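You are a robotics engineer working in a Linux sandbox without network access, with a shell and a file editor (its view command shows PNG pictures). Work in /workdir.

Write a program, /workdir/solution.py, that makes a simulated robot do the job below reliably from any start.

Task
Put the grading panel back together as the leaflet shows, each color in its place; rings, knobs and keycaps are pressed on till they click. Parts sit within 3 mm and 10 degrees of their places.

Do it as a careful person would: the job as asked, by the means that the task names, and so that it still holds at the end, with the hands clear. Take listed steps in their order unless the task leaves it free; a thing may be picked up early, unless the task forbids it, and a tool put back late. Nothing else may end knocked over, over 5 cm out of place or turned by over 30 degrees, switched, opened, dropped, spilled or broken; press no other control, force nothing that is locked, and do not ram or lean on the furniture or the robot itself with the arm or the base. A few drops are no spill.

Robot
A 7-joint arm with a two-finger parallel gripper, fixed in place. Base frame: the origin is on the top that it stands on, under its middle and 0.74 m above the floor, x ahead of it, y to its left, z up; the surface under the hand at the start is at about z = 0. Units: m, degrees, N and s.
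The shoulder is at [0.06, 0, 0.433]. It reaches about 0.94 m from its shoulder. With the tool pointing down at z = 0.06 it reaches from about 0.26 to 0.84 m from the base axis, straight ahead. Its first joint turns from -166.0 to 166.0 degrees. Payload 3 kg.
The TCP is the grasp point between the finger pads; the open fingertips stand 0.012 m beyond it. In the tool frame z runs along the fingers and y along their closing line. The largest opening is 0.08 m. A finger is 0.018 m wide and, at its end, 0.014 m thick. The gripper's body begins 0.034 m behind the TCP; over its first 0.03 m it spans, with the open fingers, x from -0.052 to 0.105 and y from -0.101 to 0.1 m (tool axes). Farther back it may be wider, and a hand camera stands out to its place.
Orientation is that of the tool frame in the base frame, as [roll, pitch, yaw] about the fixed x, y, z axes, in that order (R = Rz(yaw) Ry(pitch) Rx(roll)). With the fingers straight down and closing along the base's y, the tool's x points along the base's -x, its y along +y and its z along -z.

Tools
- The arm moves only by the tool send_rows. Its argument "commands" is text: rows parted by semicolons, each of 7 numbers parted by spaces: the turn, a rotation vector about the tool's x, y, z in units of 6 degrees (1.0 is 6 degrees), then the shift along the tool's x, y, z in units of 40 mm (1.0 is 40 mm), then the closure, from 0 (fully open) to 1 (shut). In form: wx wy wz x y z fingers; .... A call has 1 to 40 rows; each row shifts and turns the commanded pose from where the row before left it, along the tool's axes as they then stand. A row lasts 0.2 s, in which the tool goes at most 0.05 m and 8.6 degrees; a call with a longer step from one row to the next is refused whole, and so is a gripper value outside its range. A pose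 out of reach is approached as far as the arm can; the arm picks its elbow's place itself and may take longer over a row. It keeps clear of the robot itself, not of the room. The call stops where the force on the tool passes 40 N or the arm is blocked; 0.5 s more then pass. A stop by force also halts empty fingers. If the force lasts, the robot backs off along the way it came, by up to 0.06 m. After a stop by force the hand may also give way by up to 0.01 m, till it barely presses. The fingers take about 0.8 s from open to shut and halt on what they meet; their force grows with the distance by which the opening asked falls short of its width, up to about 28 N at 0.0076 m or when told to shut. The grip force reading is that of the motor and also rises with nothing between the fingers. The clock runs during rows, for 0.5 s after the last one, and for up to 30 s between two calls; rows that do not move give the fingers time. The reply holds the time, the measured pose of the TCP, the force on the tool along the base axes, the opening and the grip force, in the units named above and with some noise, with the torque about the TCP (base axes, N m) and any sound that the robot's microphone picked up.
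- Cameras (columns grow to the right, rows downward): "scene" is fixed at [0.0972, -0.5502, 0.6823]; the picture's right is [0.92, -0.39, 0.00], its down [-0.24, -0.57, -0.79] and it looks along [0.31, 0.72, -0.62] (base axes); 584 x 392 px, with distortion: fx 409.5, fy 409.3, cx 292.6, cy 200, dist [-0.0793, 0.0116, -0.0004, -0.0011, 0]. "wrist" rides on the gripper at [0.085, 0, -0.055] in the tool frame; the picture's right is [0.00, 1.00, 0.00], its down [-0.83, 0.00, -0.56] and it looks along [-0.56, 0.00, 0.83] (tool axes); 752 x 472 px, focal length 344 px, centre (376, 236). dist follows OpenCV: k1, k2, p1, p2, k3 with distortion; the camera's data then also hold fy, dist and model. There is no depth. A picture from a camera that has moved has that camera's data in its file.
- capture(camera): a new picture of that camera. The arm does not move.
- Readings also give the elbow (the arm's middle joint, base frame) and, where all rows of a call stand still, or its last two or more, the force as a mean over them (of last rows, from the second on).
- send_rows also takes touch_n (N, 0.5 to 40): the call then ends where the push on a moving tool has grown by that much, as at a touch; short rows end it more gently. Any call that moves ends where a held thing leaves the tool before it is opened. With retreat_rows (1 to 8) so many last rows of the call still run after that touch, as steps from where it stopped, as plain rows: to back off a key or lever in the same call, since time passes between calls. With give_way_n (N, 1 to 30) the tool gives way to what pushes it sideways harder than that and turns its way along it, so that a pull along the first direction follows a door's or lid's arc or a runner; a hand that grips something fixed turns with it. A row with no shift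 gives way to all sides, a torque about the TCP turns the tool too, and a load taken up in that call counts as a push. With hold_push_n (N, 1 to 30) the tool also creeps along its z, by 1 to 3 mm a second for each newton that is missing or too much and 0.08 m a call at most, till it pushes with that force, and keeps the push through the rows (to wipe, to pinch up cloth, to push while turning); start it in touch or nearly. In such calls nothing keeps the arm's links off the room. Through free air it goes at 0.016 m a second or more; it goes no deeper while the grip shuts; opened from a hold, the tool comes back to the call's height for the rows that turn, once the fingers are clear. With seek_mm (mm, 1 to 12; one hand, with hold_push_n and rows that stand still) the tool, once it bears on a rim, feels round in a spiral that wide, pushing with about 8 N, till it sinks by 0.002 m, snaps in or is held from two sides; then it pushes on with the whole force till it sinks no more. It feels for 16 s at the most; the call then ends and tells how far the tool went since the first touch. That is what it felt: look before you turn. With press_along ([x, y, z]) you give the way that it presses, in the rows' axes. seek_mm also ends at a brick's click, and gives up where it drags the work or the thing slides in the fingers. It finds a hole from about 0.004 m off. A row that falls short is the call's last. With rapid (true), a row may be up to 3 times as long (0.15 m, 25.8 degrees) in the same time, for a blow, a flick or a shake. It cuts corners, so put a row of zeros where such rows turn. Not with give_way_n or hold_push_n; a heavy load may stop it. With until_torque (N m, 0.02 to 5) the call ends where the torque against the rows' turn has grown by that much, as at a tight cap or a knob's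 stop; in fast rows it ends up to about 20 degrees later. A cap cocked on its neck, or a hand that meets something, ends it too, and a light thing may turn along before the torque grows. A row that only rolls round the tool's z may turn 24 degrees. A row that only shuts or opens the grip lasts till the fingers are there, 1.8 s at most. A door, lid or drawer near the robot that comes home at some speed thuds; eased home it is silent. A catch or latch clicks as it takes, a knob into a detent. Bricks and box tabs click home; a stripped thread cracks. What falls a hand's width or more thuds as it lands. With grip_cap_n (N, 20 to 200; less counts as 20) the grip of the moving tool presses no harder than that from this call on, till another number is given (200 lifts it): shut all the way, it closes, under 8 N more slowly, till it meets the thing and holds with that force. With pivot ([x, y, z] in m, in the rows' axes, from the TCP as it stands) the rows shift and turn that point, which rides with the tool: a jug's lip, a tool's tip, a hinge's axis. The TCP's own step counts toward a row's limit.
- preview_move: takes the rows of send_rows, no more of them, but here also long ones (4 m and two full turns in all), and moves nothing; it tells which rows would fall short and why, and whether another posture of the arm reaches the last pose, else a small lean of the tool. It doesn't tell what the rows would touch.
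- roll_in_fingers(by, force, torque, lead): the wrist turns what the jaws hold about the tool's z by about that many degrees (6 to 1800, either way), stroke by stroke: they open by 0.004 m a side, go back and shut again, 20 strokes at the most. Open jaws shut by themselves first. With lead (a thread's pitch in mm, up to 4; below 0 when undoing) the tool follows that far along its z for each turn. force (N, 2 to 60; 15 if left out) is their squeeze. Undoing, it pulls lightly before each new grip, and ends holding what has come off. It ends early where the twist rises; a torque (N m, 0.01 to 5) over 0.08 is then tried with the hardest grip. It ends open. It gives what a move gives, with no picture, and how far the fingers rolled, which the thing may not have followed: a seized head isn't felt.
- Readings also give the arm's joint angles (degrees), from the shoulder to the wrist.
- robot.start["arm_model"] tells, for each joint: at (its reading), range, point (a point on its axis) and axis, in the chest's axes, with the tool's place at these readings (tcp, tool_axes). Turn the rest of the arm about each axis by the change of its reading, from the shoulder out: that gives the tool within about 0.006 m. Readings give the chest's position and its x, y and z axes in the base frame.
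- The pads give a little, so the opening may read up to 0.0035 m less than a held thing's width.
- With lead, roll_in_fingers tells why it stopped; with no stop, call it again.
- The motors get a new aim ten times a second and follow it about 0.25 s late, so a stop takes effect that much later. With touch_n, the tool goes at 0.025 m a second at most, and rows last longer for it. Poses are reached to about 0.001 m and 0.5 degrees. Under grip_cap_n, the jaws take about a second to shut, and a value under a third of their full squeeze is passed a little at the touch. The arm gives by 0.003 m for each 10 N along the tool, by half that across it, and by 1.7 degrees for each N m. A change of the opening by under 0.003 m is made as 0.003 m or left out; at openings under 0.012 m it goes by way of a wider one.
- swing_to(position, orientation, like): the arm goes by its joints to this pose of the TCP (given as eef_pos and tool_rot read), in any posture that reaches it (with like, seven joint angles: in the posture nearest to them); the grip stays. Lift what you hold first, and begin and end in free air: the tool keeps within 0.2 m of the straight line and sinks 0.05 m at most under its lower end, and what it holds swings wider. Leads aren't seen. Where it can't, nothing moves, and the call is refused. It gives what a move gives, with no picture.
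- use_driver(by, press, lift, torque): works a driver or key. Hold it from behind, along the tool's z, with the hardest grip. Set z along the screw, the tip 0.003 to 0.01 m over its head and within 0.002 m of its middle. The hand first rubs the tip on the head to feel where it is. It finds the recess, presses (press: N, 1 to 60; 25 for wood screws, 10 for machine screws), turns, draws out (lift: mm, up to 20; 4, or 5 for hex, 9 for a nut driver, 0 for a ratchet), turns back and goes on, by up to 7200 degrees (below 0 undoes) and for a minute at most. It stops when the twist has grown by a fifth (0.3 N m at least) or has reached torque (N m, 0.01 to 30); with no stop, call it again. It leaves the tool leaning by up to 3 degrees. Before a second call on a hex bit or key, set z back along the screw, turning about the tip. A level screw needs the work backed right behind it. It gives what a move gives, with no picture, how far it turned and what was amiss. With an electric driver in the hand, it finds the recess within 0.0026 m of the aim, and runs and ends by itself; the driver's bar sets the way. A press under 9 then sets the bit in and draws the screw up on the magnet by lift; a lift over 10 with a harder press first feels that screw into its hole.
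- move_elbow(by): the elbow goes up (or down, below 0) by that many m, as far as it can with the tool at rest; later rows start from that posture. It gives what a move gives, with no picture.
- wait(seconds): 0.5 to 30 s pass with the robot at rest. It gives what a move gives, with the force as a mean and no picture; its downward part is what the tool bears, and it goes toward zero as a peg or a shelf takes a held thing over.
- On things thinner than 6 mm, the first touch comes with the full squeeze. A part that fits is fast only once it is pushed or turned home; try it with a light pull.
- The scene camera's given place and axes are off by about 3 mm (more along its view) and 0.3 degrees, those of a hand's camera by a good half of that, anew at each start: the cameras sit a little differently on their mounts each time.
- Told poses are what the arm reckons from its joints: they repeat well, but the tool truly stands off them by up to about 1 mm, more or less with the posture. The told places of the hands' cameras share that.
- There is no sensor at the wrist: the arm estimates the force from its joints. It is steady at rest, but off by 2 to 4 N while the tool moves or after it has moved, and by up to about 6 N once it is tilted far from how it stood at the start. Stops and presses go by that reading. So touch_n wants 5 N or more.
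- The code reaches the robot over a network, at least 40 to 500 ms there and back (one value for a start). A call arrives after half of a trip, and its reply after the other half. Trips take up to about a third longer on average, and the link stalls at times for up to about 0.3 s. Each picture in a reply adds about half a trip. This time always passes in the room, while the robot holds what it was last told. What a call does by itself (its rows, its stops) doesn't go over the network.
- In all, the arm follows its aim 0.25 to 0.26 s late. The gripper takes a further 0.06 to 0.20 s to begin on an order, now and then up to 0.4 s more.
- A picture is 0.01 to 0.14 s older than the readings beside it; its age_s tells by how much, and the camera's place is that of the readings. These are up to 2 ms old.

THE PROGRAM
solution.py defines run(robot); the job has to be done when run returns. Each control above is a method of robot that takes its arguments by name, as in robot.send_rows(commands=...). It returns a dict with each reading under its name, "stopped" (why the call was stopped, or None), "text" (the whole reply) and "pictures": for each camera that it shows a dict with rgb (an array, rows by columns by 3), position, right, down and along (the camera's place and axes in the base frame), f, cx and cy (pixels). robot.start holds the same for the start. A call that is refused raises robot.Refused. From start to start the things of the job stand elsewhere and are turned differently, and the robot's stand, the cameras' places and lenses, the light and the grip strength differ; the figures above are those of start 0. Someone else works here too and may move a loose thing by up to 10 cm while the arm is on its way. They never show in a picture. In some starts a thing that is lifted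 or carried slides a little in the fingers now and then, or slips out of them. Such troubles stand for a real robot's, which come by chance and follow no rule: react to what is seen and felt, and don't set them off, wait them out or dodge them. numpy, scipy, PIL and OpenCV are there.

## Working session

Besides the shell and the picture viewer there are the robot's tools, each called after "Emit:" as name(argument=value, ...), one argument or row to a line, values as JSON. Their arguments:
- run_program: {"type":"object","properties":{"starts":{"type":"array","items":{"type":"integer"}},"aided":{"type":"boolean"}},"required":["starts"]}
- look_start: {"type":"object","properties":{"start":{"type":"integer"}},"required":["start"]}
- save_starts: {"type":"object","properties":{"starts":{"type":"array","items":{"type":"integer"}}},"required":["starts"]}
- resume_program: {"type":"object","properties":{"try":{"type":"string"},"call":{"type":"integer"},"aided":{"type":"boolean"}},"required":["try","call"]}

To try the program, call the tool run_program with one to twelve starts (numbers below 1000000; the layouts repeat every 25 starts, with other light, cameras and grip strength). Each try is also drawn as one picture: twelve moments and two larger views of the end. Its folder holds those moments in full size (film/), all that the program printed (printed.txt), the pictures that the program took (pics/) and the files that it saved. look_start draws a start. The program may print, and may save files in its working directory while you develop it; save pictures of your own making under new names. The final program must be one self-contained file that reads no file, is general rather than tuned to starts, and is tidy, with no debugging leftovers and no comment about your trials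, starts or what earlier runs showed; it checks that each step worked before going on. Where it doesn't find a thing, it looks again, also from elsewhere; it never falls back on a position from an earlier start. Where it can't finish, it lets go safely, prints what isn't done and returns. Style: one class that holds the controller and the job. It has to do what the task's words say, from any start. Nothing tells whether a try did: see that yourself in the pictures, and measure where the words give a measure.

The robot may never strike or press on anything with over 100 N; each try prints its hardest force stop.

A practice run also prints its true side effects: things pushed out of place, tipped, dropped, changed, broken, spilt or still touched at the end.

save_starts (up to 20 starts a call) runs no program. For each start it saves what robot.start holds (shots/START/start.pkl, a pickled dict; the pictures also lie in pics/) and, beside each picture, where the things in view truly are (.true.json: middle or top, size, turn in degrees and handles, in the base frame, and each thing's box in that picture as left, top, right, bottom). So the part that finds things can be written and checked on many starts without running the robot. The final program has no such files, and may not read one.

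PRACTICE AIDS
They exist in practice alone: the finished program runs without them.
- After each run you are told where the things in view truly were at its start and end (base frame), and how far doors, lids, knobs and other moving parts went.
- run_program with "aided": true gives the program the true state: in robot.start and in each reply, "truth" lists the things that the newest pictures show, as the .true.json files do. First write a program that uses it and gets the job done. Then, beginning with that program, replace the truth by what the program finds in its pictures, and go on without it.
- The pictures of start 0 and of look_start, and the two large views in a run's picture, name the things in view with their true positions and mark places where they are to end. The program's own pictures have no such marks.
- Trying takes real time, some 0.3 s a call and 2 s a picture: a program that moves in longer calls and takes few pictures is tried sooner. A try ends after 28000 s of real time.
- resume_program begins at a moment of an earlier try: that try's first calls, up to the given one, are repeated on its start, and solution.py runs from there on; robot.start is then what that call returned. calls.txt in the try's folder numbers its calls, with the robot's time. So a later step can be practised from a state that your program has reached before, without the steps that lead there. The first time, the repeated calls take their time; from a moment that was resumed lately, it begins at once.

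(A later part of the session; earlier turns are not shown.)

```bash
cd /workdir && cat src/a_head.py src/b_init.py
```

```text
"""Reassembles the grading panel in the order of its leaflet.

The hand camera finds the panel by its print and calibrates itself on it. Each part is
then found by its outline and colour, gripped (with a leaning hand where the arm's own
stand or its reach demand that), set on its seat and pressed till it clicks.
Lengths are in m, angles in degrees, forces in N.
"""
from contextlib import suppress
from types import SimpleNamespace as Record

import cv2
import numpy as np
from scipy.optimize import least_squares, linear_sum_assignment
from scipy.spatial.transform import Rotation

UP = np.array([0.0, 0.0, 1.0])
NONE = np.zeros(3)

# The parts. profile: (half width, height over the foot) from the foot up; faces: the same
# for the edges of a pale top; tips: how far over the foot the fingertips grip; seated:
# height of the foot on the panel; entry: how far over that the part meets its post;
# presses: the pushes to try in turn, as (force, mm to feel round for the post).
KINDS = {
    "ball": Record(width=0.034, height=0.034, tips=0.0125, seated=0.012, entry=0.018, profile=None),
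    "ring": Record(width=0.058, height=0.014, tips=0.005, seated=0.0265, entry=0.005,
                   profile=[(0.029, 0.0), (0.029, 0.0125), (0.0275, 0.014)],
                   faces=[(0.0292, 0.0124), (0.0159, 0.011)], presses=[(22, 0), (28, 4), (28, 0)]),
    "knob": Record(width=0.018, height=0.019, tips=0.005, seated=0.029, entry=0.009,
                   profile=[(0.009, 0.0), (0.009, 0.0182), (0.0082, 0.019)],
                   faces=[(0.0089, 0.0187)], presses=[(20, 4), (27, 0)]),
    "keycap": Record(width=0.019, height=0.015, tips=0.003, seated=0.0295, entry=0.005,
                     profile=[(0.0094, 0.0), (0.0094, 0.010), (0.0079, 0.015)], presses=[(20, 4), (27, 0)]),
}
HUES = {"knob": {"red": 0, "green": 112, "blue": 226},
        "keycap": {"orange": 23, "yellow": 50, "teal": 172, "purple": 278}}
# How light the balls look against the tray, and the rough colours for drawing the panel.
LIGHTNESS = {"black": 0.35, "grey": 0.85, "white": 1.3}
PAINT = {"black": (45, 45, 48), "grey": (115, 115, 120), "white": (205, 200, 195),
         "silver": (170, 170, 170), "red": (165, 45, 40), "green": (60, 125, 50),
         "blue": (45, 65, 150), "yellow": (185, 155, 45), "teal": (45, 135, 125),
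         "orange": (185, 90, 40), "purple": (105, 55, 135), "panel": (65, 65, 68)}

# The panel in its own frame: u along the rows, v from the trackballs toward the knobs.
PANEL_HALF = np.array([0.145, 0.090])
PANEL_TOP = 0.026
TRAY_FLOOR = 0.004
TRAY_RIM = 0.010
KNOBS = ["red", "green", "blue", "white", "white", "white"]
KEYS = ["yellow", "yellow", "teal", "teal", "orange", "orange", "purple", "purple"]
WELL_UV = [(0.092 * (i - 1), -0.047) for i in range(3)]
KNOB_UV = [(0.0459 * (i - 2.5), 0.06705) for i in range(6)]
KEY_UV = [(0.03296 * (i - 3.5), 0.0201) for i in range(8)]
# The leaflet's steps, each a list of (kind, colour, place).
LEAFLET = [
    [("ball", colour, uv) for colour, uv in zip(["black", "grey", "white"], WELL_UV)],
    [("ring", "silver", uv) for uv in WELL_UV],
    [("knob", KNOBS[i], KNOB_UV[i]) for i in range(0, 3)],
    [("knob", KNOBS[i], KNOB_UV[i]) for i in range(3, 6)],
    [("keycap", KEYS[i], KEY_UV[i]) for i in range(0, 4)],
    [("keycap", KEYS[i], KEY_UV[i]) for i in range(4, 8)],
]
# The marks printed on the panel, as (form, colour, place).
MARKS = ([("circle", colour, uv) for colour, uv in zip(KNOBS, KNOB_UV)]
         + [("bar", colour, (u, 0.00715)) for colour, (u, _) in zip(KEYS, KEY_UV)]
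         + [(form, "white", (0.0919 * i - 0.1101, -0.0822))
            for i, form in enumerate(["loop", "loop", "dot"])])
# What stands on a bare seat, as (half width, top).
POSTS = {"ball": (0.021, 0.030), "knob": (0.0035, 0.038), "keycap": (0.0045, 0.034)}

# The robot: its shoulder, the radius of its trunk, the plate that it stands on, and boxes
# round the hand in the tool frame, each as its lowest and highest corner.
SHOULDER = np.array([0.06, 0.0, 0.433])
TRUNK = 0.10
PLATE = ((-0.2, -0.132, 0.07), (0.149, 0.218, 0.10))
HAND = [((-0.019, -0.094, -0.050), (0.019, 0.094, -0.034)),
        ((-0.020, -0.101, -0.100), (0.020, 0.101, -0.050)),
        ((-0.052, -0.022, -0.100), (-0.020, 0.022, -0.047)),
        ((0.077, -0.012, -0.096), (0.093, 0.012, -0.054)),
        ((0.068, -0.018, -0.089), (0.102, 0.018, -0.061))]
WRIST = ((-0.05, -0.05, -0.27), (0.05, 0.05, -0.10))
# One finger, with y counted outward from its pad.
FINGER = [((-0.009, 0.0, -0.006), (0.009, 0.014, 0.012)),
          ((-0.010, 0.006, -0.020), (0.010, 0.021, -0.006)),
          ((-0.0105, 0.010, -0.036), (0.0105, 0.027, -0.020))]
FULL_OPENING = 0.08
CAMERA_PITCH = 34.3
SWELL = 0.3
CARRY_HEIGHT = 0.09
SURVEY_HEIGHT = 0.33
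LEANS = (0, 12, -12, 20, -20, 28, 36, 44, 48, 52, 56)
# The room between a pad and a part, before taking it and after letting it go.
PICK_GAP = 0.007
RELEASE_GAP = 0.003
# How far the hand backs off a part to look at it.
HOVER = 0.06
# Beyond this distance from the robot, tall things like the leaflet may stand behind the parts.
OPEN_GROUND = 0.40
# The time on the robot's clock after which nothing more is tried.
PATIENCE = 3000


def turn(axis, degrees):
    return Rotation.from_rotvec(np.radians(degrees) * np.asarray(axis, float)).as_matrix()


def unit(vectors):
    return vectors / (np.linalg.norm(vectors, axis=-1, keepdims=True) + 1e-12)


def wrap(angle, period=360.0):
    return (angle + period / 2) % period - period / 2


def heading(degrees):
    return np.array([np.cos(np.radians(degrees)), np.sin(np.radians(degrees)), 0.0])


def polar(point):
    """Distance and bearing of a point from the shoulder axis."""
    x, y = np.asarray(point)[:2] - SHOULDER[:2]
    return np.hypot(x, y), np.degrees(np.arctan2(y, x))


def tool_pose(position, yaw, lean=0.0):
    """A pose with the camera's side facing yaw and the fingers leaning toward that side.

    twist is the yaw against the arm's bearing. Both are counted as the last joint winds,
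    so that no turn from one yaw to another leads through that joint's stop.
    """
    axes = turn(UP, yaw) @ np.diag([1.0, -1.0, -1.0]) @ turn((0, 1, 0), lean)
    bearing = polar(position - 0.2 * axes[:, 2])[1]
    twist = (yaw - bearing - 45) % 360 + 45
    return Record(position=np.array(position, float), yaw=bearing + twist, lean=lean, axes=axes, twist=twist)


def shifted(pose, by):
    return tool_pose(pose.position + by, pose.yaw, pose.lean)


def backed(pose, distance):
    return shifted(pose, -distance * pose.axes[:, 2])


def between(start, goal, share):
    return tool_pose(*(getattr(start, key) * (1 - share) + getattr(goal, key) * share
                       for key in ("position", "yaw", "lean")))


def in_open(pose, height=None):
    """The pose moved to a distance from the robot at which the hand can turn freely."""
    distance, bearing = polar(pose.position)
    height = pose.position[2] if height is None else height
    wanted = np.clip(distance, 0.30 if height < 0.13 else 0.34, 0.70)
    return shifted(pose, (wanted - distance) * heading(bearing) + (height - pose.position[2]) * UP)


def high_pose(distance, bearing, twist=180, lean=0.0):
    return tool_pose(np.r_[SHOULDER[:2], SURVEY_HEIGHT] + distance * heading(bearing), bearing + twist, lean)


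def lookout(target):
    """A high pose from which the camera sees a point on the table."""
    distance, bearing = polar(target)
    stand = np.clip(distance - 0.12, 0.35, 0.52)
    lean = CAMERA_PITCH - np.degrees(np.arctan2(distance - stand + 0.10, SURVEY_HEIGHT + 0.08))
    return high_pose(stand, bearing, lean=np.clip(lean, 0, 40))


def wrist_line(pose):
    """The line from the shoulder to the wrist: its least length, and its angle to the fingers."""
    x, y, z = pose.axes.T @ (backed(pose, 0.21).position - SHOULDER)
    across = np.hypot(x, y) - 0.088
    return np.hypot(across, z), np.degrees(np.arctan2(across, z))


def cramp(pose):
    """How near a grip is to folding the elbow or bending the wrist to its stop; 4 is too near."""
    return max(0.0, (0.235 - wrist_line(backed(pose, HOVER))[0]) / 0.008, (43 - wrist_line(pose)[1]) / 1.5)


def as_text(rows):
    return "; ".join(" ".join(f"{value:.5f}" for value in row) for row in rows)


def camera_axes(picture):
    return Rotation.from_matrix(np.stack([picture[key] for key in ("right", "down", "along")], 1)).as_matrix()


def box_points(box, spacing=1.0):
    """Points on the surface of a box."""
    ticks = [np.linspace(a, b, 2 + int((b - a) / spacing)) for a, b in zip(*box)]
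    points = np.stack(np.meshgrid(*ticks), -1).reshape(-1, 3)
    return points[(np.isclose(points, box[0]) | np.isclose(points, box[1])).any(1)]


def off_plate(points):
    """How near the nearest of the points comes to the robot's plate."""
    return np.maximum(PLATE[0] - points, points - PLATE[1]).max(1).min()


def overhang(pose):
    """How far the hovering hand and wrist reach out over the ground behind a grip, the low parts counting most."""
    points = np.vstack([box_points(box) for box in (*HAND, WRIST)]) @ pose.axes.T + backed(pose, HOVER).position
    outmost = np.max(np.hypot(*(points - SHOULDER).T[:2]) - 0.5 * points[:, 2])
    return max(0.0, outmost - max(polar(pose.position)[0] + 0.05, OPEN_GROUND))


def finger_points(opening, side, spacing=1.0):
    points = np.vstack([box_points(box, spacing) for box in FINGER])
    return (points + (0, opening / 2, 0)) * (1, side, 1)


def rim(half, z, square=False, count=32):
    """A level circle or square round the z axis."""
    angles = np.arange(count) * 2 * np.pi / count
    xy = np.stack([np.cos(angles), np.sin(angles)], 1)
    if square:
        xy /= np.abs(xy).max(1, keepdims=True)
    return np.c_[half * xy, np.full(count, z)]


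def project(view, points):
    """Pixel indices of points in the base frame."""
    local = (points - view.origin) @ view.axes
    return view.centre + view.focal * local[..., :2] / np.maximum(local[..., 2:], 1e-3)


def on_level(view, pixels, z):
    """Where the rays through these pixels meet the height z."""
    flat = (np.asarray(pixels, float) - view.centre) / view.focal
    rays = np.concatenate([flat, np.ones_like(flat[..., :1])], -1) @ view.axes.T
    return view.origin + rays * (z - view.origin[2]) / np.minimum(rays[..., 2:], -1e-3)


def sample(image, pixels):
    """Values of an image at a 2-D array of pixels; zero outside of it."""
    return cv2.remap(image, np.clip(pixels, -1e4, 1e4).astype(np.float32), None, cv2.INTER_LINEAR)


def vertex(before, middle, after):
    """Offset of the peak of a parabola through three samples."""
    return np.clip(0.5 * (before - after) / np.minimum(before - 2 * middle + after, -1e-9), -1, 1)


def opponents(rgb):
    """Brightness and two colour axes."""
    return np.float32(rgb) @ np.float32([[1 / 3, 1 / 3, 1 / 3], [0.9, -0.9, 0], [0.45, 0.45, -0.9]]).T


def tones(rgb):
    return opponents(np.log(np.float32(rgb) + 25))


class PanelJob:
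    """The controller, what it knows of the table, and the steps of the job."""

    def __init__(self, robot):
        self.robot = robot
        self.state = robot.start
        self.aim = self.measured()
        self.closure = 0.0
        self.clicked = False
        camera = robot.start["pictures"]["wrist"]
        self.mount_axes = self.aim.axes.T @ camera_axes(camera)
        self.mount_place = self.aim.axes.T @ (camera["position"] - self.aim.position)
        self.mount_error = np.zeros(6)
        self.panel = None
        self.steps = [[Record(kind=kind, colour=colour, uv=uv, done=False) for kind, colour, uv in step]
                      for step in LEAFLET]
        self.seats = [seat for step in self.steps for seat in step]
        self.parts = []
        self.free_spots = []
        self.held = None
        self.last_place = self.aim.position
        self.scans = 0

    # ---------------------------------------------------------------- the arm

    def measured(self):
        """The pose of the tool as the arm reads it."""
        axes = Rotation.from_euler("xyz", self.state["tool_rot"], degrees=True).as_matrix()
        pose = tool_pose(self.state["eef_pos"], np.degrees(np.arctan2(axes[0, 1], -axes[1, 1])),
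                         np.degrees(np.arcsin(axes[2, 0])))
        pose.axes = axes
        return pose

    def rows(self, poses, stride, swing):
        """Rows from the commanded pose through these poses, in steps of at most stride and swing."""
        rows, last = [], self.aim
        for start, goal in zip([self.aim] + poses, poses):
            count = int(np.ceil(max(np.linalg.norm(goal.position - start.position) / stride,
                                    np.hypot(goal.yaw - start.yaw, goal.lean - start.lean) / swing) - 1e-6))
            for index in range(count):
                pose = between(start, goal, (index + 1) / count)
                spin = Rotation.from_matrix(last.axes.T @ pose.axes).as_rotvec(degrees=True)
                shift = last.axes.T @ (pose.position - last.position)
                rows.append([*spin / 6, *shift / 0.04, self.closure])
                last = pose
        return rows

    def still(self, count=1):
        return [[0, 0, 0, 0, 0, 0, self.closure]] * count

    def send(self, rows, **options):
        """Sends rows, listens for a click and checks that a held part is still there."""
        for first in range(0, len(rows), 40):
            self.state = self.robot.send_rows(commands=as_text(rows[first:first + 40]), **options)
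            self.clicked |= any(sound in str(self.state.get("heard")) for sound in ("snap", "click"))
            if self.held and self.state["opening"] < 0.6 * KINDS[self.held.kind].width:
                self.aim = self.measured()
                self.held, self.last_place = None, self.aim.position
                raise RuntimeError("the part slipped out of the fingers")
            if self.state["stopped"]:
                break

    def move(self, *poses, stride=0.045, **options):
        """Moves through the poses; true if the last one was reached without a stop."""
        self.send(self.rows(list(poses), stride, 7.5) + self.still(), **options)
        now, goal = self.measured(), poses[-1]
        miss = np.linalg.norm(now.position - goal.position)
        askew = np.degrees(Rotation.from_matrix(now.axes.T @ goal.axes).magnitude())
        self.aim = now if self.state["stopped"] or miss > 0.0015 or askew > 0.7 else goal
        return not self.state["stopped"] and miss < 0.01 and askew < 4

    def go(self, *poses, **options):
        """Moves through free air."""
        if not self.move(*poses, **options):
            raise RuntimeError(self.state["stopped"] or "a pose was out of reach")

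    def settle(self, pose):
        """Takes out what the tool stands off a pose that it has gone to."""
        now = self.measured()
        if np.linalg.norm((now.position - pose.position)[:2]) > 0.0005:
            self.aim = now
            self.go(pose)

    def set_opening(self, opening):
        self.closure = float(np.clip(1 - opening / FULL_OPENING, 0, 1))
        self.send(self.still())

    def in_reach(self, poses):
        """Whether the arm can go through these poses from where it is."""
        try:
            reply = self.robot.preview_move(commands=as_text(self.rows(poses, 0.3, 45) + self.still()))
        except self.robot.Refused:
            return False
        return "fall short" not in reply["text"]

    def route(self, goal):
        """A way to a pose that keeps above the parts and off the robot's stand."""
        height = max(self.aim.position[2], goal.position[2], CARRY_HEIGHT)
        start, end = (in_open(pose, height) for pose in (self.aim, goal))
        across = [in_open(between(start, end, share), height) for share in (0.25, 0.5, 0.75)]
        return [in_open(self.aim), start, *across, end, in_open(goal), goal]

    def travel(self, goal):
        self.go(*self.route(goal))

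    def swing(self, goal):
        """Rises and goes to a high pose by the joints, which brings the elbow back to the top.

        It goes in short arcs, as the arm would find its own way for a long one, blind to the room.
        """
        distance, here = polar(self.aim.position)
        if self.aim.position[2] < SURVEY_HEIGHT - 0.03:
            self.move(in_open(self.aim), high_pose(np.clip(distance, 0.42, 0.52), here, self.aim.twist))
        there = polar(goal.position)[1]
        bearings = np.linspace(here, there, 2 + int(abs(there - here) / 55))[1:-1]
        for pose in [high_pose(0.42, bearing) for bearing in bearings] + [goal]:
            try:
                self.state = self.robot.swing_to(
                    position=pose.position.tolist(),
                    orientation=Rotation.from_matrix(pose.axes).as_euler("xyz", degrees=True).tolist(),
                    like=[float(pose.yaw - pose.twist), 0.0, 0.0, 140.0, 0.0, 60.0, float(180 - pose.twist)])
                self.aim = self.measured()
            except self.robot.Refused:
                self.move(*self.route(pose))
```

```bash
cd /workdir && cat src/c_see.py
```

```text
    # ---------------------------------------------------------------- pictures

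    def make_view(self, picture):
        """Wraps a picture of the hand camera together with the tool's pose in it."""
        rgb = np.ascontiguousarray(picture["rgb"], np.uint8)
        told = camera_axes(picture)
        view = Record(rgb=rgb, told_origin=np.array(picture["position"], float), told_axes=told,
                      focal=picture["f"], centre=np.array([picture["cx"], picture["cy"]]) - 0.5,
                      tones=cv2.GaussianBlur(tones(rgb), (0, 0), 0.8),
                      colours=cv2.GaussianBlur(opponents(rgb), (0, 0), 0.8),
                      free=np.ones(rgb.shape[:2], np.float32))
        view.tool_axes = told @ self.mount_axes.T
        view.tool = view.told_origin - view.tool_axes @ self.mount_place
        self.correct(view, self.mount_error)
        for side in (-1, 1):
            self.blank(view, view.free, finger_points(self.state["opening"], side)
                       @ view.tool_axes.T + view.tool)
        self.blank(view, view.free, box_points(PLATE, 0.02))
        return view

    def look(self):
        return self.make_view(self.robot.capture(camera="wrist")["pictures"]["wrist"])

    @staticmethod
    def correct(view, error):
        """Moves the camera by an error of its mount, given in mm and degrees."""
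        view.origin = view.told_origin + view.told_axes @ error[:3] / 1000
        view.axes = view.told_axes @ turn(error[3:], 1.0)

    @staticmethod
    def blank(view, mask, points):
        """Clears the pixels that a convex body covers."""
        points = points[(points - view.origin) @ view.axes[:, 2] > 0.01]
        if len(points):
            hull = cv2.convexHull(np.round(project(view, points)).astype(np.int32))
            cv2.fillConvexPoly(mask, hull, 0)
            cv2.polylines(mask, [hull], True, 0, 3)

    # ---------------------------------------------------------------- the panel

    @staticmethod
    def on_panel(panel, uv, height=PANEL_TOP):
        """Base-frame points of a panel (x, y, z of its foot, yaw), from places on it."""
        uv = np.asarray(uv, float)
        return (panel[:3] + uv[..., :1] * heading(panel[3]) + uv[..., 1:] * heading(panel[3] + 90)
                + height * UP)

    def panel_uv(self, points):
        return ((points - self.panel[:3]) @ turn(UP, self.panel[3]))[..., :2]

    def seated_part(self, seat, panel=None):
        """The part of a seat as it stands once it is home."""
        panel = self.panel if panel is None else panel
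        kind = KINDS[seat.kind]
        return Record(kind=seat.kind, colour=seat.colour, axes=turn(UP, panel[3]),
                      centre=self.on_panel(panel, seat.uv, kind.seated + kind.height / 2))

    @staticmethod
    def mark_pattern(form, u, v):
        """Where a mark has ink, and the surroundings that it is matched in."""
        radius = np.hypot(u, v)
        if form == "circle":
            return abs(radius - 0.0115) < 0.0013, abs(radius - 0.0116) < 0.0027
        if form == "bar":
            return (abs(u) < 0.0093) & (abs(v) < 0.0014), (abs(u) < 0.012) & (abs(v) < 0.0028)
        return (radius < 0.0035) & (radius > (0.0023 if form == "loop" else -1)), radius < 0.005

    def panel_drawing(self, pitch):
        """The panel from above in its present state, with a strip of table round it."""
        half = PANEL_HALF + 0.012
        u, v = np.meshgrid(*[np.arange(-h, h, 0.001) + 0.0005 for h in half])
        image = np.full(u.shape + (3,), 130, np.float32)
        image[(abs(u) < PANEL_HALF[0]) & (abs(v) < PANEL_HALF[1])] = PAINT["panel"]
        for form, colour, (mu, mv) in MARKS:
            image[self.mark_pattern(form, u - mu, v - mv)[0]] = PAINT[colour]
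            if form != "loop" and mv > 0:
                lower = 0.019 if form == "circle" else 0.005
                image[(abs(u - mu) < 0.009) & (abs(v - mv + lower) < 0.002)] = 125
        for seat in sorted(self.seats, key=lambda seat: seat.kind != "ring"):
            radius = np.hypot(u - seat.uv[0], v - seat.uv[1])
            if seat.done:
                image[radius < KINDS[seat.kind].width / 2] = PAINT[seat.colour]
            elif seat.kind != "ring":
                image[radius < (0.018 if seat.kind == "ball" else 0.004)] = (
                    35 if seat.kind == "ball" else 170)
        size = tuple(int(n) for n in np.round(2 * half / pitch))
        return tones(cv2.resize(image, size, interpolation=cv2.INTER_AREA))

    def match_drawing(self, view, middle, span, yaws, pitch):
        """The best (score, panel pose) for each yaw, in a square round middle."""
        drawing = cv2.GaussianBlur(self.panel_drawing(pitch), (0, 0), 0.8)
        image = cv2.GaussianBlur(view.tones, (0, 0), pitch / 0.0025)
        mean = image.mean((0, 1))
        image = (image - mean) * view.free[..., None]
        ticks = np.arange(-span, span, pitch) + pitch / 2
        grid = np.stack(np.meshgrid(ticks, ticks), -1)
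        found = []
        for yaw in yaws:
            frame = np.array([middle[0], middle[1], 0.0, yaw])
            flat = sample(image, project(view, self.on_panel(frame, grid)))
            flat[::2, ::2] += 0.05
            _, score, _, corner = cv2.minMaxLoc(cv2.matchTemplate(flat, drawing, cv2.TM_CCOEFF_NORMED))
            uv = (np.array(corner) + np.array(drawing.shape[1::-1]) / 2) * pitch - span
            found.append((score, np.r_[self.on_panel(frame, uv, 0.0), yaw]))
        return sorted(found, key=lambda item: -item[0])

    def search_panel(self, view):
        """Looks for the panel anywhere in a picture; true if its print was found."""
        middle = on_level(view, view.centre, PANEL_TOP)
        tried = []
        for _, rough in self.match_drawing(view, middle, 0.56, range(0, 360, 5), 0.004):
            if any(abs(wrap(rough[3] - yaw)) < 12 for yaw in tried):
                continue
            tried.append(rough[3])
            _, guess = self.match_drawing(view, rough, 0.19, rough[3] + np.arange(-5, 6), 0.0015)[0]
            if self.track_panel(view, 8, guess):
                return True
            if len(tried) == 4:
                break
        return False

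    def match_marks(self, view, panel, reach):
        """The places of the visible marks on the panel and their pixels."""
        free = view.free.copy()
        for seat in self.seats:
            if seat.done:
                self.blank(view, free, self.body(self.seated_part(seat, panel)))
            elif seat.kind in ("knob", "keycap"):
                half, top = POSTS[seat.kind]
                post = np.vstack([rim(half, PANEL_TOP), rim(half, top)])
                self.blank(view, free, post + self.on_panel(panel, seat.uv, 0.0))
        if self.held:
            self.blank(view, free, self.body(self.carried(view)))
        pitch = 0.0004
        margin = int(reach / pitch)
        places, pixels = [], []
        for form, colour, uv in MARKS:
            half = {"circle": 37, "bar": 31}.get(form, 13) + margin
            ticks = np.arange(-half, half + 1) * pitch
            grid = np.stack(np.meshgrid(ticks, ticks), -1)
            inner = (slice(margin, -margin),) * 2
            lookup = project(view, self.on_panel(panel, grid + uv))
            ink, around = self.mark_pattern(form, *np.moveaxis(grid[inner], -1, 0))
            mask = around & (sample(free, lookup[inner]) > 0.99)
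            if mask.sum() < (0.45 if form == "circle" else 0.6) * around.sum():
                continue
            patch = sample(view.tones, lookup) @ (tones(PAINT[colour]) - tones(PAINT["panel"]))
            pixel = np.linalg.norm(self.on_panel(panel, uv) - view.origin) / view.focal
            pattern = cv2.GaussianBlur(ink.astype(np.float32), (0, 0), max(1.0, pixel / pitch))
            scores = np.nan_to_num(cv2.matchTemplate(
                patch, pattern, cv2.TM_CCOEFF_NORMED, mask=mask.astype(np.float32)), posinf=0.0)
            _, score, _, (i, j) = cv2.minMaxLoc(scores)
            if 0.72 < score <= 1.0 and 0 < min(i, j) and max(i, j) < 2 * margin:
                shift = np.array([i + vertex(*scores[j, i - 1:i + 2]),
                                  j + vertex(*scores[j - 1:j + 2, i])]) - margin
                places.append(uv)
                pixels.append(project(view, self.on_panel(panel, uv + shift * pitch)))
        return np.reshape(places, (-1, 2)), np.reshape(pixels, (-1, 2))

    def track_panel(self, view, needed, guess=None):
        """Refines the panel's pose from its marks; true if enough of them agree."""
        panel = self.panel if guess is None else guess
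        scale = np.array([0.001, 0.001, 0.001, 0.5])
        for reach in (0.006, 0.002):
            places, pixels = self.match_marks(view, panel, reach)
            if len(places) < needed:
                return False

            def misses(step, start=panel, places=places, pixels=pixels):
                pose = start + step * scale
                seen = project(view, self.on_panel(pose, places)) - pixels
                return np.r_[seen.ravel(), (0.02, 0.02, 0.02, 0.3) * step, 300 * pose[2]]

            fit = least_squares(misses, np.zeros(4), loss="soft_l1", f_scale=0.4)
            panel = panel + fit.x * scale
        agreeing = np.linalg.norm(fit.fun[:pixels.size].reshape(-1, 2), axis=1) < 1.5
        if agreeing.sum() < max(needed, 0.6 * len(places)):
            return False
        self.panel = panel
        return True

    def fit_mount(self, sightings):
        """Solves for the small error of the camera's mount from (view, places, pixels) of the marks."""
        scale = np.array([0.001, 0.001, 0.001, 1.0])
        weights = np.array([0, 0, 0.5, 0, 0.3, 0.3, 0.3, 4, 4, 4])

        def misses(x):
            for view, places, pixels in sightings:
                self.correct(view, x[4:])
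                off = (project(view, self.on_panel(x[:4] * scale, places)) - pixels).ravel()
                yield off / (1 + (off / 0.8) ** 2) ** 0.25
            yield weights * x

        fit = least_squares(lambda x: np.concatenate(list(misses(x))), np.r_[self.panel / scale, self.mount_error])
        self.panel, self.mount_error = fit.x[:4] * scale, fit.x[4:]

    # ---------------------------------------------------------------- the parts

    @staticmethod
    def body(part):
        """Points whose convex hull is the part."""
        kind = KINDS[part.kind]
        radius = kind.width / 2
        profile = kind.profile or [(radius * np.sin(a), radius * (1 - np.cos(a)))
                                   for a in np.linspace(0.2, np.pi - 0.2, 9)]
        points = [rim(half, z - kind.height / 2, part.kind == "keycap") for half, z in profile]
        return np.vstack(points) @ part.axes.T + part.centre

    def outline(self, view, part):
        """Points on the edges that a part shows, and the outward normals of their images."""
        kind = KINDS[part.kind]
        loops = []
        if part.kind == "ball":
            sight = part.centre - view.origin
            share = kind.width / 2 / np.linalg.norm(sight)
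            across = unit(np.cross(sight, view.axes[:, 0]))
            frame = np.stack([across, np.cross(unit(sight), across), unit(sight)])
            loops.append(part.centre + rim(np.sqrt(1 - share ** 2), -share) @ frame * kind.width / 2)
        else:
            upright = (view.origin - part.centre) @ part.axes[:, 2] > kind.height
            pale = part.colour in ("white", "silver")
            if not (pale and upright):
                points = self.body(part)
                hull = cv2.convexHull(project(view, points).astype(np.float32), returnPoints=False)
                loops.append(points[hull[:, 0]])
            else:
                loops += [rim(half, z - kind.height / 2) @ part.axes.T + part.centre for half, z in kind.faces]
        points, normals = [], []
        for loop in loops:
            loop = np.vstack([loop, loop[:1]])
            arc = np.r_[0, np.cumsum(np.linalg.norm(np.diff(project(view, loop), axis=0), axis=1))]
            spots = [np.stack([np.interp((np.arange(40) + at) / 40 * arc[-1], arc, coordinate)
                               for coordinate in loop.T], 1) for at in (0.2, 0.5, 0.8)]
            before, pixels, after = (project(view, spot) for spot in spots)
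            normal = unit((after - before)[:, ::-1] * (1, -1))
            points.append(spots[1])
            normals.append(normal * np.sign(np.sum(normal * (pixels - pixels.mean(0)))))
        return np.vstack(points), np.vstack(normals)

    def find_edges(self, view, part, reach):
        """For each visible outline point, the offset and strength of the edge beside it."""
        points, normals = self.outline(view, part)
        pixels = project(view, points)
        shown = sample(view.free, pixels[None])[0] > 0.99
        if part.kind == "ball":
            foot = part.centre - 0.012 * UP
            shown &= np.linalg.norm(on_level(view, pixels, foot[2]) - foot, axis=1) > 0.016
        steps = np.arange(-2 * reach - 2, 2 * reach + 3) / 2
        lines = pixels[:, None] + steps[:, None] * normals[:, None]
        along = (normals[:, ::-1] * (1, -1))[:, None]
        profiles = sum(sample(view.colours, lines + k * along) for k in (-1, 0, 1)) / 3
        slopes = (profiles[:, 2:] - profiles[:, :-2]) / (profiles[..., :1].mean(1, keepdims=True) + 25)
        coloured = part.colour in HUES.get(part.kind, ())
        strength = np.linalg.norm(slopes * ((0.3, 1, 1) if coloured else (1, 1, 1)), axis=2)
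        peaks = (strength[:, 1:-1] >= strength[:, 2:]) & (strength[:, 1:-1] >= strength[:, :-2])
        merit = peaks * np.minimum(strength[:, 1:-1], 0.08) * np.exp(-0.5 * (steps[2:-2] / reach) ** 2)
        rows, best = np.arange(len(points)), merit.argmax(1) + 1
        offsets = steps[best + 1] + vertex(*(strength[rows, best + k] for k in (-1, 0, 1))) / 2
        found = strength[rows, best] * (merit.max(1) > 0) * shown
        return Record(points=points, normals=normals, offsets=offsets, strength=found, shown=shown)

    def fit_part(self, view, part, freedoms, reaches=(4, 3, 2, 2)):
        """Fits a part to the edges in a picture.

        A freedom is (shift, turn, spread): what one unit of it does to the part, and by how
        many units it may be off. A last freedom lets blur swell the outline. The result's
        quality is the share of the outline with an edge.
        """
        part = Record(kind=part.kind, colour=part.colour, centre=part.centre, axes=part.axes)
        shifts, turns, spreads = (np.array(column, float) for column in zip(*freedoms, (NONE, NONE, SWELL)))
        total = np.zeros(len(spreads))
        for reach in reaches:
            edges = self.find_edges(view, part, reach)
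            motions = shifts[:, None] + np.cross(np.radians(turns)[:, None], edges.points - part.centre)
            moves = project(view, edges.points + motions) - project(view, edges.points)
            slopes = (moves * edges.normals).sum(2).T
            slopes[:, -1] = 1
            offsets, step = edges.offsets - total[-1], np.zeros(len(spreads))
            for tolerance in (reach, reach / 2, reach / 3):
                weights = (edges.strength / (edges.strength + 0.04)
                           / (1 + ((offsets - slopes @ step) / tolerance) ** 2) ** 2)
                step = np.linalg.solve((slopes.T * weights) @ slopes + np.diag(spreads ** -2.0),
                                       (slopes.T * weights) @ offsets - total / spreads ** 2)
            total += step
            part.centre = part.centre + step @ shifts
            part.axes = turn(step @ turns, 1.0) @ part.axes
        edges = self.find_edges(view, part, 3)
        slack = max(0.7, 0.0004 * view.focal / np.linalg.norm(part.centre - view.origin))
        support = np.minimum(edges.strength / 0.03, 1) * np.exp(-0.5 * (edges.offsets / slack) ** 2)
        part.shown = edges.shown.mean()
        part.quality = support.sum() / max(edges.shown.sum(), 0.6 * len(support))
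        return part

    def fit_loose(self, view, part, reaches):
        """Fits a resting part, which may slide, lie a little deeper, turn or, if it is a ring, tip."""
        freedoms = [((0.001, 0, 0), NONE, 20), ((0, 0.001, 0), NONE, 20),
                    (0.001 * unit(part.centre - view.origin), NONE, 3 if part.kind == "ring" else 1)]
        if part.kind == "keycap":
            freedoms.append((NONE, UP, 30))
        if part.kind == "ring":
            freedoms += [(NONE, axis, 5) for axis in np.eye(3)[:2]]
        fit = self.fit_part(view, part, freedoms, reaches)
        fit.centre = on_level(view, project(view, fit.centre), part.centre[2])
        return fit

    def trust(self, view, part):
        """How sure it is that a fitted part is a real one, and no print or piece of cable.

        A real part has its outline, plain ground round it and, if it is a ball, a shadow under it.
        """
        kind = KINDS[part.kind]
        pixels = project(view, np.vstack([self.body(part), part.centre + rim(0.42 * kind.width, -kind.height / 2)]))
        ways = rim(1.0, 0.0, count=48)[:, :2]
        border = pixels[(pixels @ ways.T).argmax(0)]
        scale = view.focal / np.linalg.norm(part.centre - view.origin)
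        around = np.stack([border + ways * (2.5 + scale * gap) for gap in (0.002, 0.005, 0.008, 0.011)])
        shown = sample(view.free, around) > 0.99
        if shown.mean() < 0.5:
            return 0.0
        slopes = [(sample(view.tones, around + step) - sample(view.tones, around - step)) / 2 for step in np.eye(2)]
        clutter = np.percentile(np.linalg.norm(np.dstack(slopes), axis=2)[shown], 80)
        trust = part.quality * np.interp(clutter, (0.035, 0.07), (1.0, 0.4))
        if part.kind == "ball":
            foot = part.centre - kind.height / 2 * UP
            pixels = project(view, self.outline(view, part)[0])
            pixels += 2.0 * unit(pixels - pixels.mean(0))
            nearest = np.argsort(np.linalg.norm(on_level(view, pixels, foot[2]) - foot, axis=1))[:8]
            shadow = (np.median(sample(view.tones, around)[shown][:, 0])
                      - np.median(sample(view.tones, pixels[None, nearest])[0, :, 0]))
            trust *= np.interp(shadow, (0.05, 0.2), (0.4, 1.0))
        return trust

    @staticmethod
    def shade(view, part):
        """The colour of a part's face and of what lies round it."""
        kind = KINDS[part.kind]
        spread = 0.75 if part.kind == "ring" else 0.5
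        lift = 0.0 if part.kind == "ball" else kind.height / 2
        face = part.centre + rim(spread * kind.width / 2, lift)
        ground = part.centre + rim(kind.width / 2 + 0.018, -kind.height / 2)
        colours = []
        for points in (face, ground):
            pixels = project(view, points)[None]
            shown = sample(view.free, pixels)[0] > 0.99
            values = sample(view.rgb, pixels)[0][shown]
            colours.append(np.median(values, axis=0) if len(values) else np.ones(3))
        return colours

    def name_colour(self, view, part):
        """The colour of a fitted part, or None if no such part has it."""
        face, ground = self.shade(view, part)
        hue, saturation, _ = cv2.cvtColor(np.float32(face)[None, None], cv2.COLOR_RGB2HSV)[0, 0]
        part.lightness = face.mean() / max(ground.mean(), 1.0)
        if saturation > 0.33 and part.kind in HUES:
            hues = {**HUES["knob"], **HUES["keycap"]}
            colour = min(hues, key=lambda name: abs(wrap(hues[name] - hue)))
            return colour if colour in HUES[part.kind] else None
        if part.kind == "ball" and (saturation < 0.33 or part.lightness < 0.5):
            return "grey"
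        if saturation < 0.33 and part.kind == "ring":
            return "silver"
        return "white" if part.kind == "knob" and part.lightness > 1.05 else None

    @staticmethod
    def colour_guesses(view, floor):
        """Rough places of coloured knobs and keycaps, from patches of their hues."""
        hsv = cv2.cvtColor(cv2.GaussianBlur(view.rgb, (0, 0), 1).astype(np.float32), cv2.COLOR_RGB2HSV)
        vivid = (hsv[..., 1] > 0.36) & (hsv[..., 2] > 25) & (view.free > 0)
        names = [(kind, colour) for kind in HUES for colour in HUES[kind]]
        nearest = np.argmin([abs(wrap(hsv[..., 0] - HUES[kind][colour])) for kind, colour in names], 0)
        for index, (kind, colour) in enumerate(names):
            mask = cv2.morphologyEx(np.uint8(vivid & (nearest == index)), cv2.MORPH_OPEN, np.ones((3, 3)))
            _, _, stats, middles = cv2.connectedComponentsWithStats(mask)
            for area, pixel in zip(stats[1:, cv2.CC_STAT_AREA], middles[1:]):
                centre = on_level(view, pixel, floor + KINDS[kind].height / 2)
                depth = (centre - view.origin) @ view.axes[:, 2]
                if 0.3 < area / (0.02 * view.focal / depth) ** 2 < 3.0:
                    yield [Record(kind=kind, colour=colour, centre=centre, axes=turn(UP, yaw))
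                           for yaw in ((0, 22, 45, 67) if kind == "keycap" else (0,))]

    @staticmethod
    def round_guesses(view, kind, floor):
        """Rough places of balls, rings or white knobs, from the circles that they show."""
        image = cv2.GaussianBlur(view.tones, (0, 0), 0.8)
        slopes = (cv2.Sobel(image, cv2.CV_32F, 1, 0) + 1j * cv2.Sobel(image, cv2.CV_32F, 0, 1)) / 8
        energy = (abs(slopes) ** 2).sum(2)
        doubled = (slopes ** 2).sum(2) / (energy + 0.007 ** 2) * view.free
        field = np.float32(np.dstack([doubled.real, doubled.imag]))
        busy = cv2.blur(np.float32(energy / (energy + 0.04 ** 2)), (5, 5))
        shape = KINDS[kind]
        radii, height = ([shape.width / 2], shape.height / 2) if kind == "ball" else (
            [half for half, _ in shape.faces], shape.faces[0][1])
        pixels = np.float32(np.stack(np.meshgrid(*[np.arange(0, n, 2) for n in busy.shape[::-1]]), -1))
        centres = on_level(view, pixels, floor + height)
        sight = centres - view.origin
        axes, spokes = np.eye(3)[:2], np.float32(rim(1.0, 0.0, count=20))
        if kind == "ball":
            across = unit(np.cross(sight, UP))
            axes, spokes = [across, np.cross(unit(sight), across)], spokes[spokes[:, 1] < 0.7]
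        a, b = (np.float32(project(view, centres + 0.001 * axis) - pixels) * 1000 for axis in axes)
        scores = np.zeros(pixels.shape[:2], np.float32)
        for cos, sin, _ in spokes:
            spoke = a * cos + b * sin
            x, y = np.moveaxis(unit(b * cos - a * sin), -1, 0)
            for radius in radii:
                value = sample(field, pixels + radius * spoke)
                scores -= (value[..., 0] * (x * x - y * y) + value[..., 1] * 2 * x * y) / len(radii)
            scores -= 0.6 * sample(busy, pixels + (radii[0] + 0.01) * spoke)
        scores *= (np.linalg.norm(sight, axis=2) < 0.7) / len(spokes)
        peaks = (scores == cv2.dilate(scores, np.ones((3, 3)))) & (scores > 0.3)
        colour = {"ball": "grey", "ring": "silver", "knob": "white"}[kind]
        for index in np.argsort(-scores[peaks])[:25]:
            centre = centres[peaks][index] + (shape.height / 2 - height) * UP
            yield [Record(kind=kind, colour=colour, centre=centre, axes=np.eye(3))]

    def detect(self, view):
        """The loose parts in a picture, the surest first."""
        wanted = {(seat.kind, seat.colour) for seat in self.seats if not seat.done}
        guesses = [([part], (8, 5, 3, 2, 2) if np.linalg.norm(part.centre - view.origin) < 0.2 else (3, 2, 2))
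                   for part in self.parts if sample(view.free, project(view, part.centre)[None, None]) > 0.99]
        guesses += [(starts, (4, 3, 2, 2)) for starts in self.colour_guesses(view, TRAY_FLOOR)]
        for kind, colours in (("ball", ("black", "grey", "white")), ("ring", ("silver",)), ("knob", ("white",))):
            if any((kind, colour) in wanted for colour in colours):
                guesses += [(starts, (2, 2, 2)) for starts in self.round_guesses(view, kind, TRAY_FLOOR)]
        fits = []
        for starts, reaches in guesses:
            if self.on_table(starts[0].centre) and np.linalg.norm(starts[0].centre - view.origin) < 0.7:
                fit = max((self.fit_loose(view, start, reaches) for start in starts), key=lambda fit: fit.quality)
                colour = fit.quality > 0.45 and fit.shown > 0.5 and self.name_colour(view, fit)
                if colour == fit.colour or (colour and fit.kind == "ball"):
                    fit.trust = self.trust(view, fit)
                    fits.append(fit)
        found = []
        for fit in sorted(fits, key=lambda fit: -fit.trust):
            if fit.trust > 0.3 and not any(self.overlap(fit, other) for other in found):
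                found.append(fit)
        return found

    def ground_lines(self, view, parts):
        """A map of the thin lines that a picture shows round the parts, with the camera's data."""
        free = view.free.copy()
        for part in parts:
            self.blank(view, free, self.body(part))
        lines = abs(cv2.Laplacian(view.tones[..., 0], cv2.CV_32F, ksize=3)) / 4 * cv2.erode(free, np.ones((3, 3)))
        return Record(lines=lines, origin=view.origin, axes=view.axes, centre=view.centre, focal=view.focal)

    @staticmethod
    def overlap(part, other, margin=0.0):
        room = 0.4 * (KINDS[part.kind].width + KINDS[other.kind].width) + margin
        return np.linalg.norm((part.centre - other.centre)[:2]) < room

    def in_sight(self, view, part):
        """Whether a picture would show all of a part, from near enough."""
        sight = part.centre - view.origin
        border = project(view, part.centre + 1.2 * (self.body(part) - part.centre))
        return (np.linalg.norm(sight) < 0.65 and unit(sight)[2] < -0.55
                and sample(view.free, border[None]).min() > 0.99)

    def on_table(self, point):
        """Whether a loose part could rest on the table at this point."""
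        if polar(point)[0] > 1.0 or (np.all(point[:2] > np.add(PLATE[0][:2], 0.02))
                                     and np.all(point[:2] < np.subtract(PLATE[1][:2], 0.02))):
            return False
        return self.panel is None or np.any(abs(self.panel_uv(point)) > PANEL_HALF)
```

```bash
cd /workdir && cat src/d_search.py src/e_plan.py
```

```text
    # ---------------------------------------------------------------- looking round

    def scan(self, around):
        """Yields pictures from high up that cover the table, beginning near a point.

        Each scan takes them from other places than the one before.
        """
        offset = wrap(11.0 * self.scans, 25)
        self.scans += 1
        targets = [(SHOULDER + distance * heading(bearing + offset))[:2]
                   for distance, step in ((0.22, 30), (0.52, 25), (0.72, 25)) for bearing in range(-75, 76, step)]
        last = around[:2]
        while targets:
            ways = np.linalg.norm(targets - around[:2], axis=1) + 0.4 * np.linalg.norm(targets - last, axis=1)
            last = targets.pop(ways.argmin())
            self.swing(lookout(last))
            if not self.held and self.closure < 1:
                self.set_opening(0.0)
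            yield self.look()

    def search_table(self, around):
        if not any(self.search_panel(view) for _ in range(2) for view in self.scan(around)):
            raise RuntimeError("the panel was not found")

    def panel_views(self, twists):
        """Yields pictures from over the panel, from several sides, in which its pose was found."""
        self.swing(lookout(self.panel))
        for twist in twists:
            yaw = polar(self.panel)[1] + twist
            pose = in_open(tool_pose(np.r_[self.panel[:2], 0.19] + 0.02 * heading(yaw), yaw, 12))
            if self.in_reach(self.route(pose)):
                self.travel(pose)
                view = self.look()
                if self.track_panel(view, 6) or self.search_panel(view):
                    yield view

    def refind_panel(self):
        if not any(self.panel_views((180, 260, 100, 340))):
            self.search_table(self.panel)

    def calibrate(self):
        """Finds how the camera sits on the hand, from pictures of the panel from four sides."""
        sightings = [(view, *self.match_marks(view, self.panel, 0.002))
                     for view in self.panel_views((100, 180, 260, 340))]
        if len(sightings) < 2:
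            raise RuntimeError("the panel was not seen well enough")
        self.fit_mount(sightings)
        for view, _, _ in sightings:
            self.note(view)

    def note(self, view):
        """Brings the list of loose parts up to date with a picture."""
        found, unseen, fits = [], self.parts, self.detect(view)
        ground = self.ground_lines(view, fits)
        for fit in fits:
            fit.ground, fit.origin, fit.range = ground, view.origin, np.linalg.norm(fit.centre - view.origin)
            part = next((part for part in unseen if self.same(part, fit)), None) or self.new_part()
            unseen = [other for other in unseen if other is not part]
            if fit.range < 1.3 * part.range:
                vars(part).update(vars(fit))
            part.sightings = [fit] + [sighting for sighting in part.sightings[:5]
                                      if np.linalg.norm(sighting.origin - view.origin) > 0.04]
            part.sure = part.sure or self.confirmed(part)
            found.append(part)
        self.parts = found + [part for part in unseen if not self.in_sight(view, part)]
        self.name_balls()

    def name_balls(self):
        """Deals the colours of the empty wells out to the known balls by their lightness."""
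        balls = [part for part in self.parts if part.kind == "ball" and part.sure]
        colours = [seat.colour for seat in self.steps[0] if not seat.done]
        seen = [np.median([sighting.lightness for sighting in ball.sightings]) for ball in balls]
        misfits = np.log(np.divide.outer(seen, [LIGHTNESS[colour] for colour in colours])) ** 2
        dealt = dict(zip(*linear_sum_assignment(misfits)))
        for index, ball in enumerate(balls):
            ball.colour = colours[dealt[index]] if index in dealt else "spare"

    @staticmethod
    def new_part(**known):
        return Record(**{"range": np.inf, "sure": False, "sightings": [], "failed_grips": [], **known})

    @staticmethod
    def same(part, other):
        return (part.kind == other.kind and (part.kind == "ball" or part.colour == other.colour)
                and np.linalg.norm((part.centre - other.centre)[:2]) < 0.01)

    @staticmethod
    def confirmed(part):
        """Whether good sightings from well apart put a part on the table, unlike a print on the leaflet."""
        normal, moment = 1e-6 * np.eye(3), np.zeros(3)
        for sighting in part.sightings:
            if sighting.trust > 0.4:
                ray = unit(sighting.centre - sighting.origin)
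                weight = (np.eye(3) - np.outer(ray, ray)) / (0.0004 + 0.0015 * sighting.range) ** 2
                normal += weight
                moment += weight @ (sighting.centre - part.centre)
        rise, doubt = np.linalg.solve(normal, moment)[2], np.sqrt(np.linalg.inv(normal)[2, 2])
        return doubt < 0.005 and -0.012 < rise < 0.008

    def sure_parts(self, seat):
        """The confirmed loose parts that belong on a seat."""
        return [part for part in self.parts if part.sure and self.belongs(part, seat)]

    @staticmethod
    def belongs(part, seat):
        return (part.kind, part.colour) == (seat.kind, seat.colour)

    def missing(self, seats):
        """Those of the seats for which too few parts are known."""
        return [seat for seat in seats
                if len(self.sure_parts(seat)) < sum(self.belongs(other, seat) for other in seats)]

    def survey(self, seats, around):
        """Looks over the table till a part for each of these seats is known."""
        views = self.scan(around)
        while self.missing(seats) and (view := next(views, None)):
            self.note(view)

    # ---------------------------------------------------------------- planning grips

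    @staticmethod
    def grip_pose(part, yaw, lean):
        """The pose at which the pads lie on a part's axis, the fingertips just over its foot."""
        kind = KINDS[part.kind]
        if part.kind == "keycap":
            yaw += wrap(np.degrees(np.arctan2(part.axes[1, 0], part.axes[0, 0])) - yaw, 90)
        pad = 0.009 * (np.cos(np.radians(lean)) + abs(np.sin(np.radians(lean))))
        return backed(tool_pose(part.centre + (kind.tips + pad - kind.height / 2) * UP, yaw, lean), 0.003)

    def standing_parts(self):
        """The loose parts that the hand has to keep clear of."""
        return [part for part in self.parts if part.sure or part.trust > 0.6]

    def obstacles(self, target):
        """Upright cylinders round what stands near a target, as rows of x, y, radius and top."""
        rows = [[*self.on_panel(self.panel, seat.uv)[:2], *POSTS[seat.kind]]
                for seat in self.seats if seat.kind in POSTS and not seat.done]
        for part in self.standing_parts() + [self.seated_part(seat) for seat in self.seats if seat.done]:
            kind = KINDS[part.kind]
            radius = kind.width * (0.62 if part.kind == "keycap" else 0.5)
            rows.append([*part.centre[:2], radius, part.centre[2] + kind.height / 2])
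        rows = np.reshape(rows, (-1, 4))
        distance = np.linalg.norm(rows[:, :2] - target.centre[:2], axis=1)
        return rows[(distance > 0.008) & (distance < 0.2)]

    def clearance(self, target, pose, gap):
        """The least room round the hand, open for a part, on its way in to a pose."""
        opening = KINDS[target.kind].width + 2 * gap
        fingers = np.vstack([finger_points(opening, side, 0.006) for side in (-1, 1)])
        hand = np.vstack([box_points(box, 0.008) for box in HAND])
        points = np.vstack([fingers, hand]) @ pose.axes.T + pose.position
        way = np.vstack([points[::3] + step for step in (0.015 * UP, -0.03 * pose.axes[:, 2])] + [points])
        rooms = [off_plate(way), np.hypot(*(way[way[:, 2] > PLATE[0][2]] - SHOULDER).T[:2]).min() - TRUNK]
        low = points[points[:, 2] < 0.065]
        for x, y, radius, top in self.obstacles(target):
            rooms.append(np.maximum(np.hypot(low[:, 0] - x, low[:, 1] - y) - radius, low[:, 2] - top).min())
        beside = (abs(self.panel_uv(points)) - PANEL_HALF).max(1)
        over_panel = np.maximum(beside, points[:, 2] - PANEL_TOP)
        rooms.append(over_panel.min() + 0.008 * (beside[0] < 0))
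        rooms.append(min(over_panel[len(fingers):].min(), points[len(fingers):, 2].min() - TRAY_FLOOR))
        return min(rooms)

    def hidden(self, target, pose):
        """Whether the robot's plate would hide a target from the camera with the tool at a pose."""
        return off_plate(np.linspace(pose.position + pose.axes @ self.mount_place, target.centre, 30)) < 0.008

    def grips(self, target, gap, leans=LEANS):
        """The poses at which the hand has room to hold a part, the easiest first."""
        poses = []
        for lean in leans:
            for yaw in range(0, 360, 90 if target.kind == "keycap" else 15):
                pose = self.grip_pose(target, yaw, lean)
                if 80 < pose.twist < 375 and wrist_line(pose)[0] < 0.708 and cramp(pose) < 4:
                    room = self.clearance(target, pose, gap)
                    pose.target, pose.gap = target, gap
                    pose.cost = (abs(lean) / 10 + 0.5 * (lean < 0) + abs(pose.twist - 180) / 180
                                 + max(0.0, 0.01 - room) / 0.004 + cramp(pose) + overhang(pose) / 0.015
                                 + self.hidden(target, pose) + 3 * self.hidden(target, backed(pose, HOVER)))
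                    if room > 0.002:
                        poses.append(pose)
        return sorted(poses, key=lambda pose: pose.cost)

    def reachable(self, pose):
        """Whether the arm gets to a grip by way of its hovering pose, with a little to spare."""
        if not hasattr(pose, "reachable"):
            pose.reachable = self.in_reach(self.route(backed(pose, HOVER)) + [
                shifted(pose, 0.015 * UP), pose, shifted(pose, -0.003 * UP)])
        return pose.reachable

    def pair(self, picks, places):
        """The easiest pick for which there is a place with the same lean."""
        pairs = [(pick, place) for pick in picks for place in places if pick.lean == place.lean]
        for pick, place in sorted(pairs, key=lambda pair: pair[0].cost + pair[1].cost):
            if self.reachable(pick) and self.reachable(place):
                return pick
        return None

    def roughness(self, part, yaw):
        """How strong a line, such as a tray's rim, runs where the fingers come down beside a part."""
        kind = KINDS[part.kind]
        grounds = [sighting.ground for sighting in part.sightings if self.same(sighting, part)]
        if kind.tips > TRAY_RIM or not grounds:
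            return 0.0
        along, out = np.meshgrid((-0.009, 0.0, 0.009), kind.width / 2 + np.arange(0.001, 0.022, 0.001))
        points = np.vstack([along[..., None] * heading(yaw) + out[..., None] * heading(yaw + side)
                            for side in (-90, 90)]) + np.r_[part.centre[:2], TRAY_RIM]
        return np.mean([sample(ground.lines, project(ground, points)).max() for ground in grounds])

    def pick_grips(self, part):
        """The poses for taking a loose part; those on rough ground or like one that has failed count as hard."""
        picks = self.grips(part, PICK_GAP) or self.grips(part, RELEASE_GAP)
        for pick in picks:
            pick.cost += np.interp(self.roughness(part, pick.yaw), (0.03, 0.07, 0.25), (0, 2, 3))
            pick.cost += 2 * sum(np.cos(np.radians(pick.yaw - grip.yaw)) ** 2 for grip in part.failed_grips)
        return picks

    def seat_grips(self, seat):
        """The poses for holding a part on its seat; steep leans only if nothing else reaches it."""
        places = self.grips(self.seated_part(seat), RELEASE_GAP)
        gentle = [place for place in places if abs(place.lean) <= 28]
        return gentle if any(map(self.reachable, gentle)) else places

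    def spot_grips(self, part, leans):
        """The poses for standing a part where an earlier one stood, best in easy reach."""
        targets = [Record(kind=part.kind, colour=part.colour, axes=turn(UP, polar(spot.centre)[1]),
                          centre=spot.centre + (KINDS[part.kind].height - KINDS[spot.kind].height) / 2 * UP)
                   for spot in self.free_spots if (spot.kind == "ball") == (part.kind == "ball")]
        targets = [target for target in targets if self.is_free(target)]
        easy = [target for target in targets if 0.25 < polar(target.centre)[0] < 0.72] or targets
        nearest = sorted(easy, key=lambda target: np.linalg.norm(target.centre - part.centre))[:4]
        return sorted((pose for target in nearest for pose in self.grips(target, PICK_GAP, leans)),
                      key=lambda pose: pose.cost)

    def is_free(self, target):
        return self.on_table(target.centre) and not any(
            self.overlap(target, part, 0.01) for part in self.standing_parts())
```

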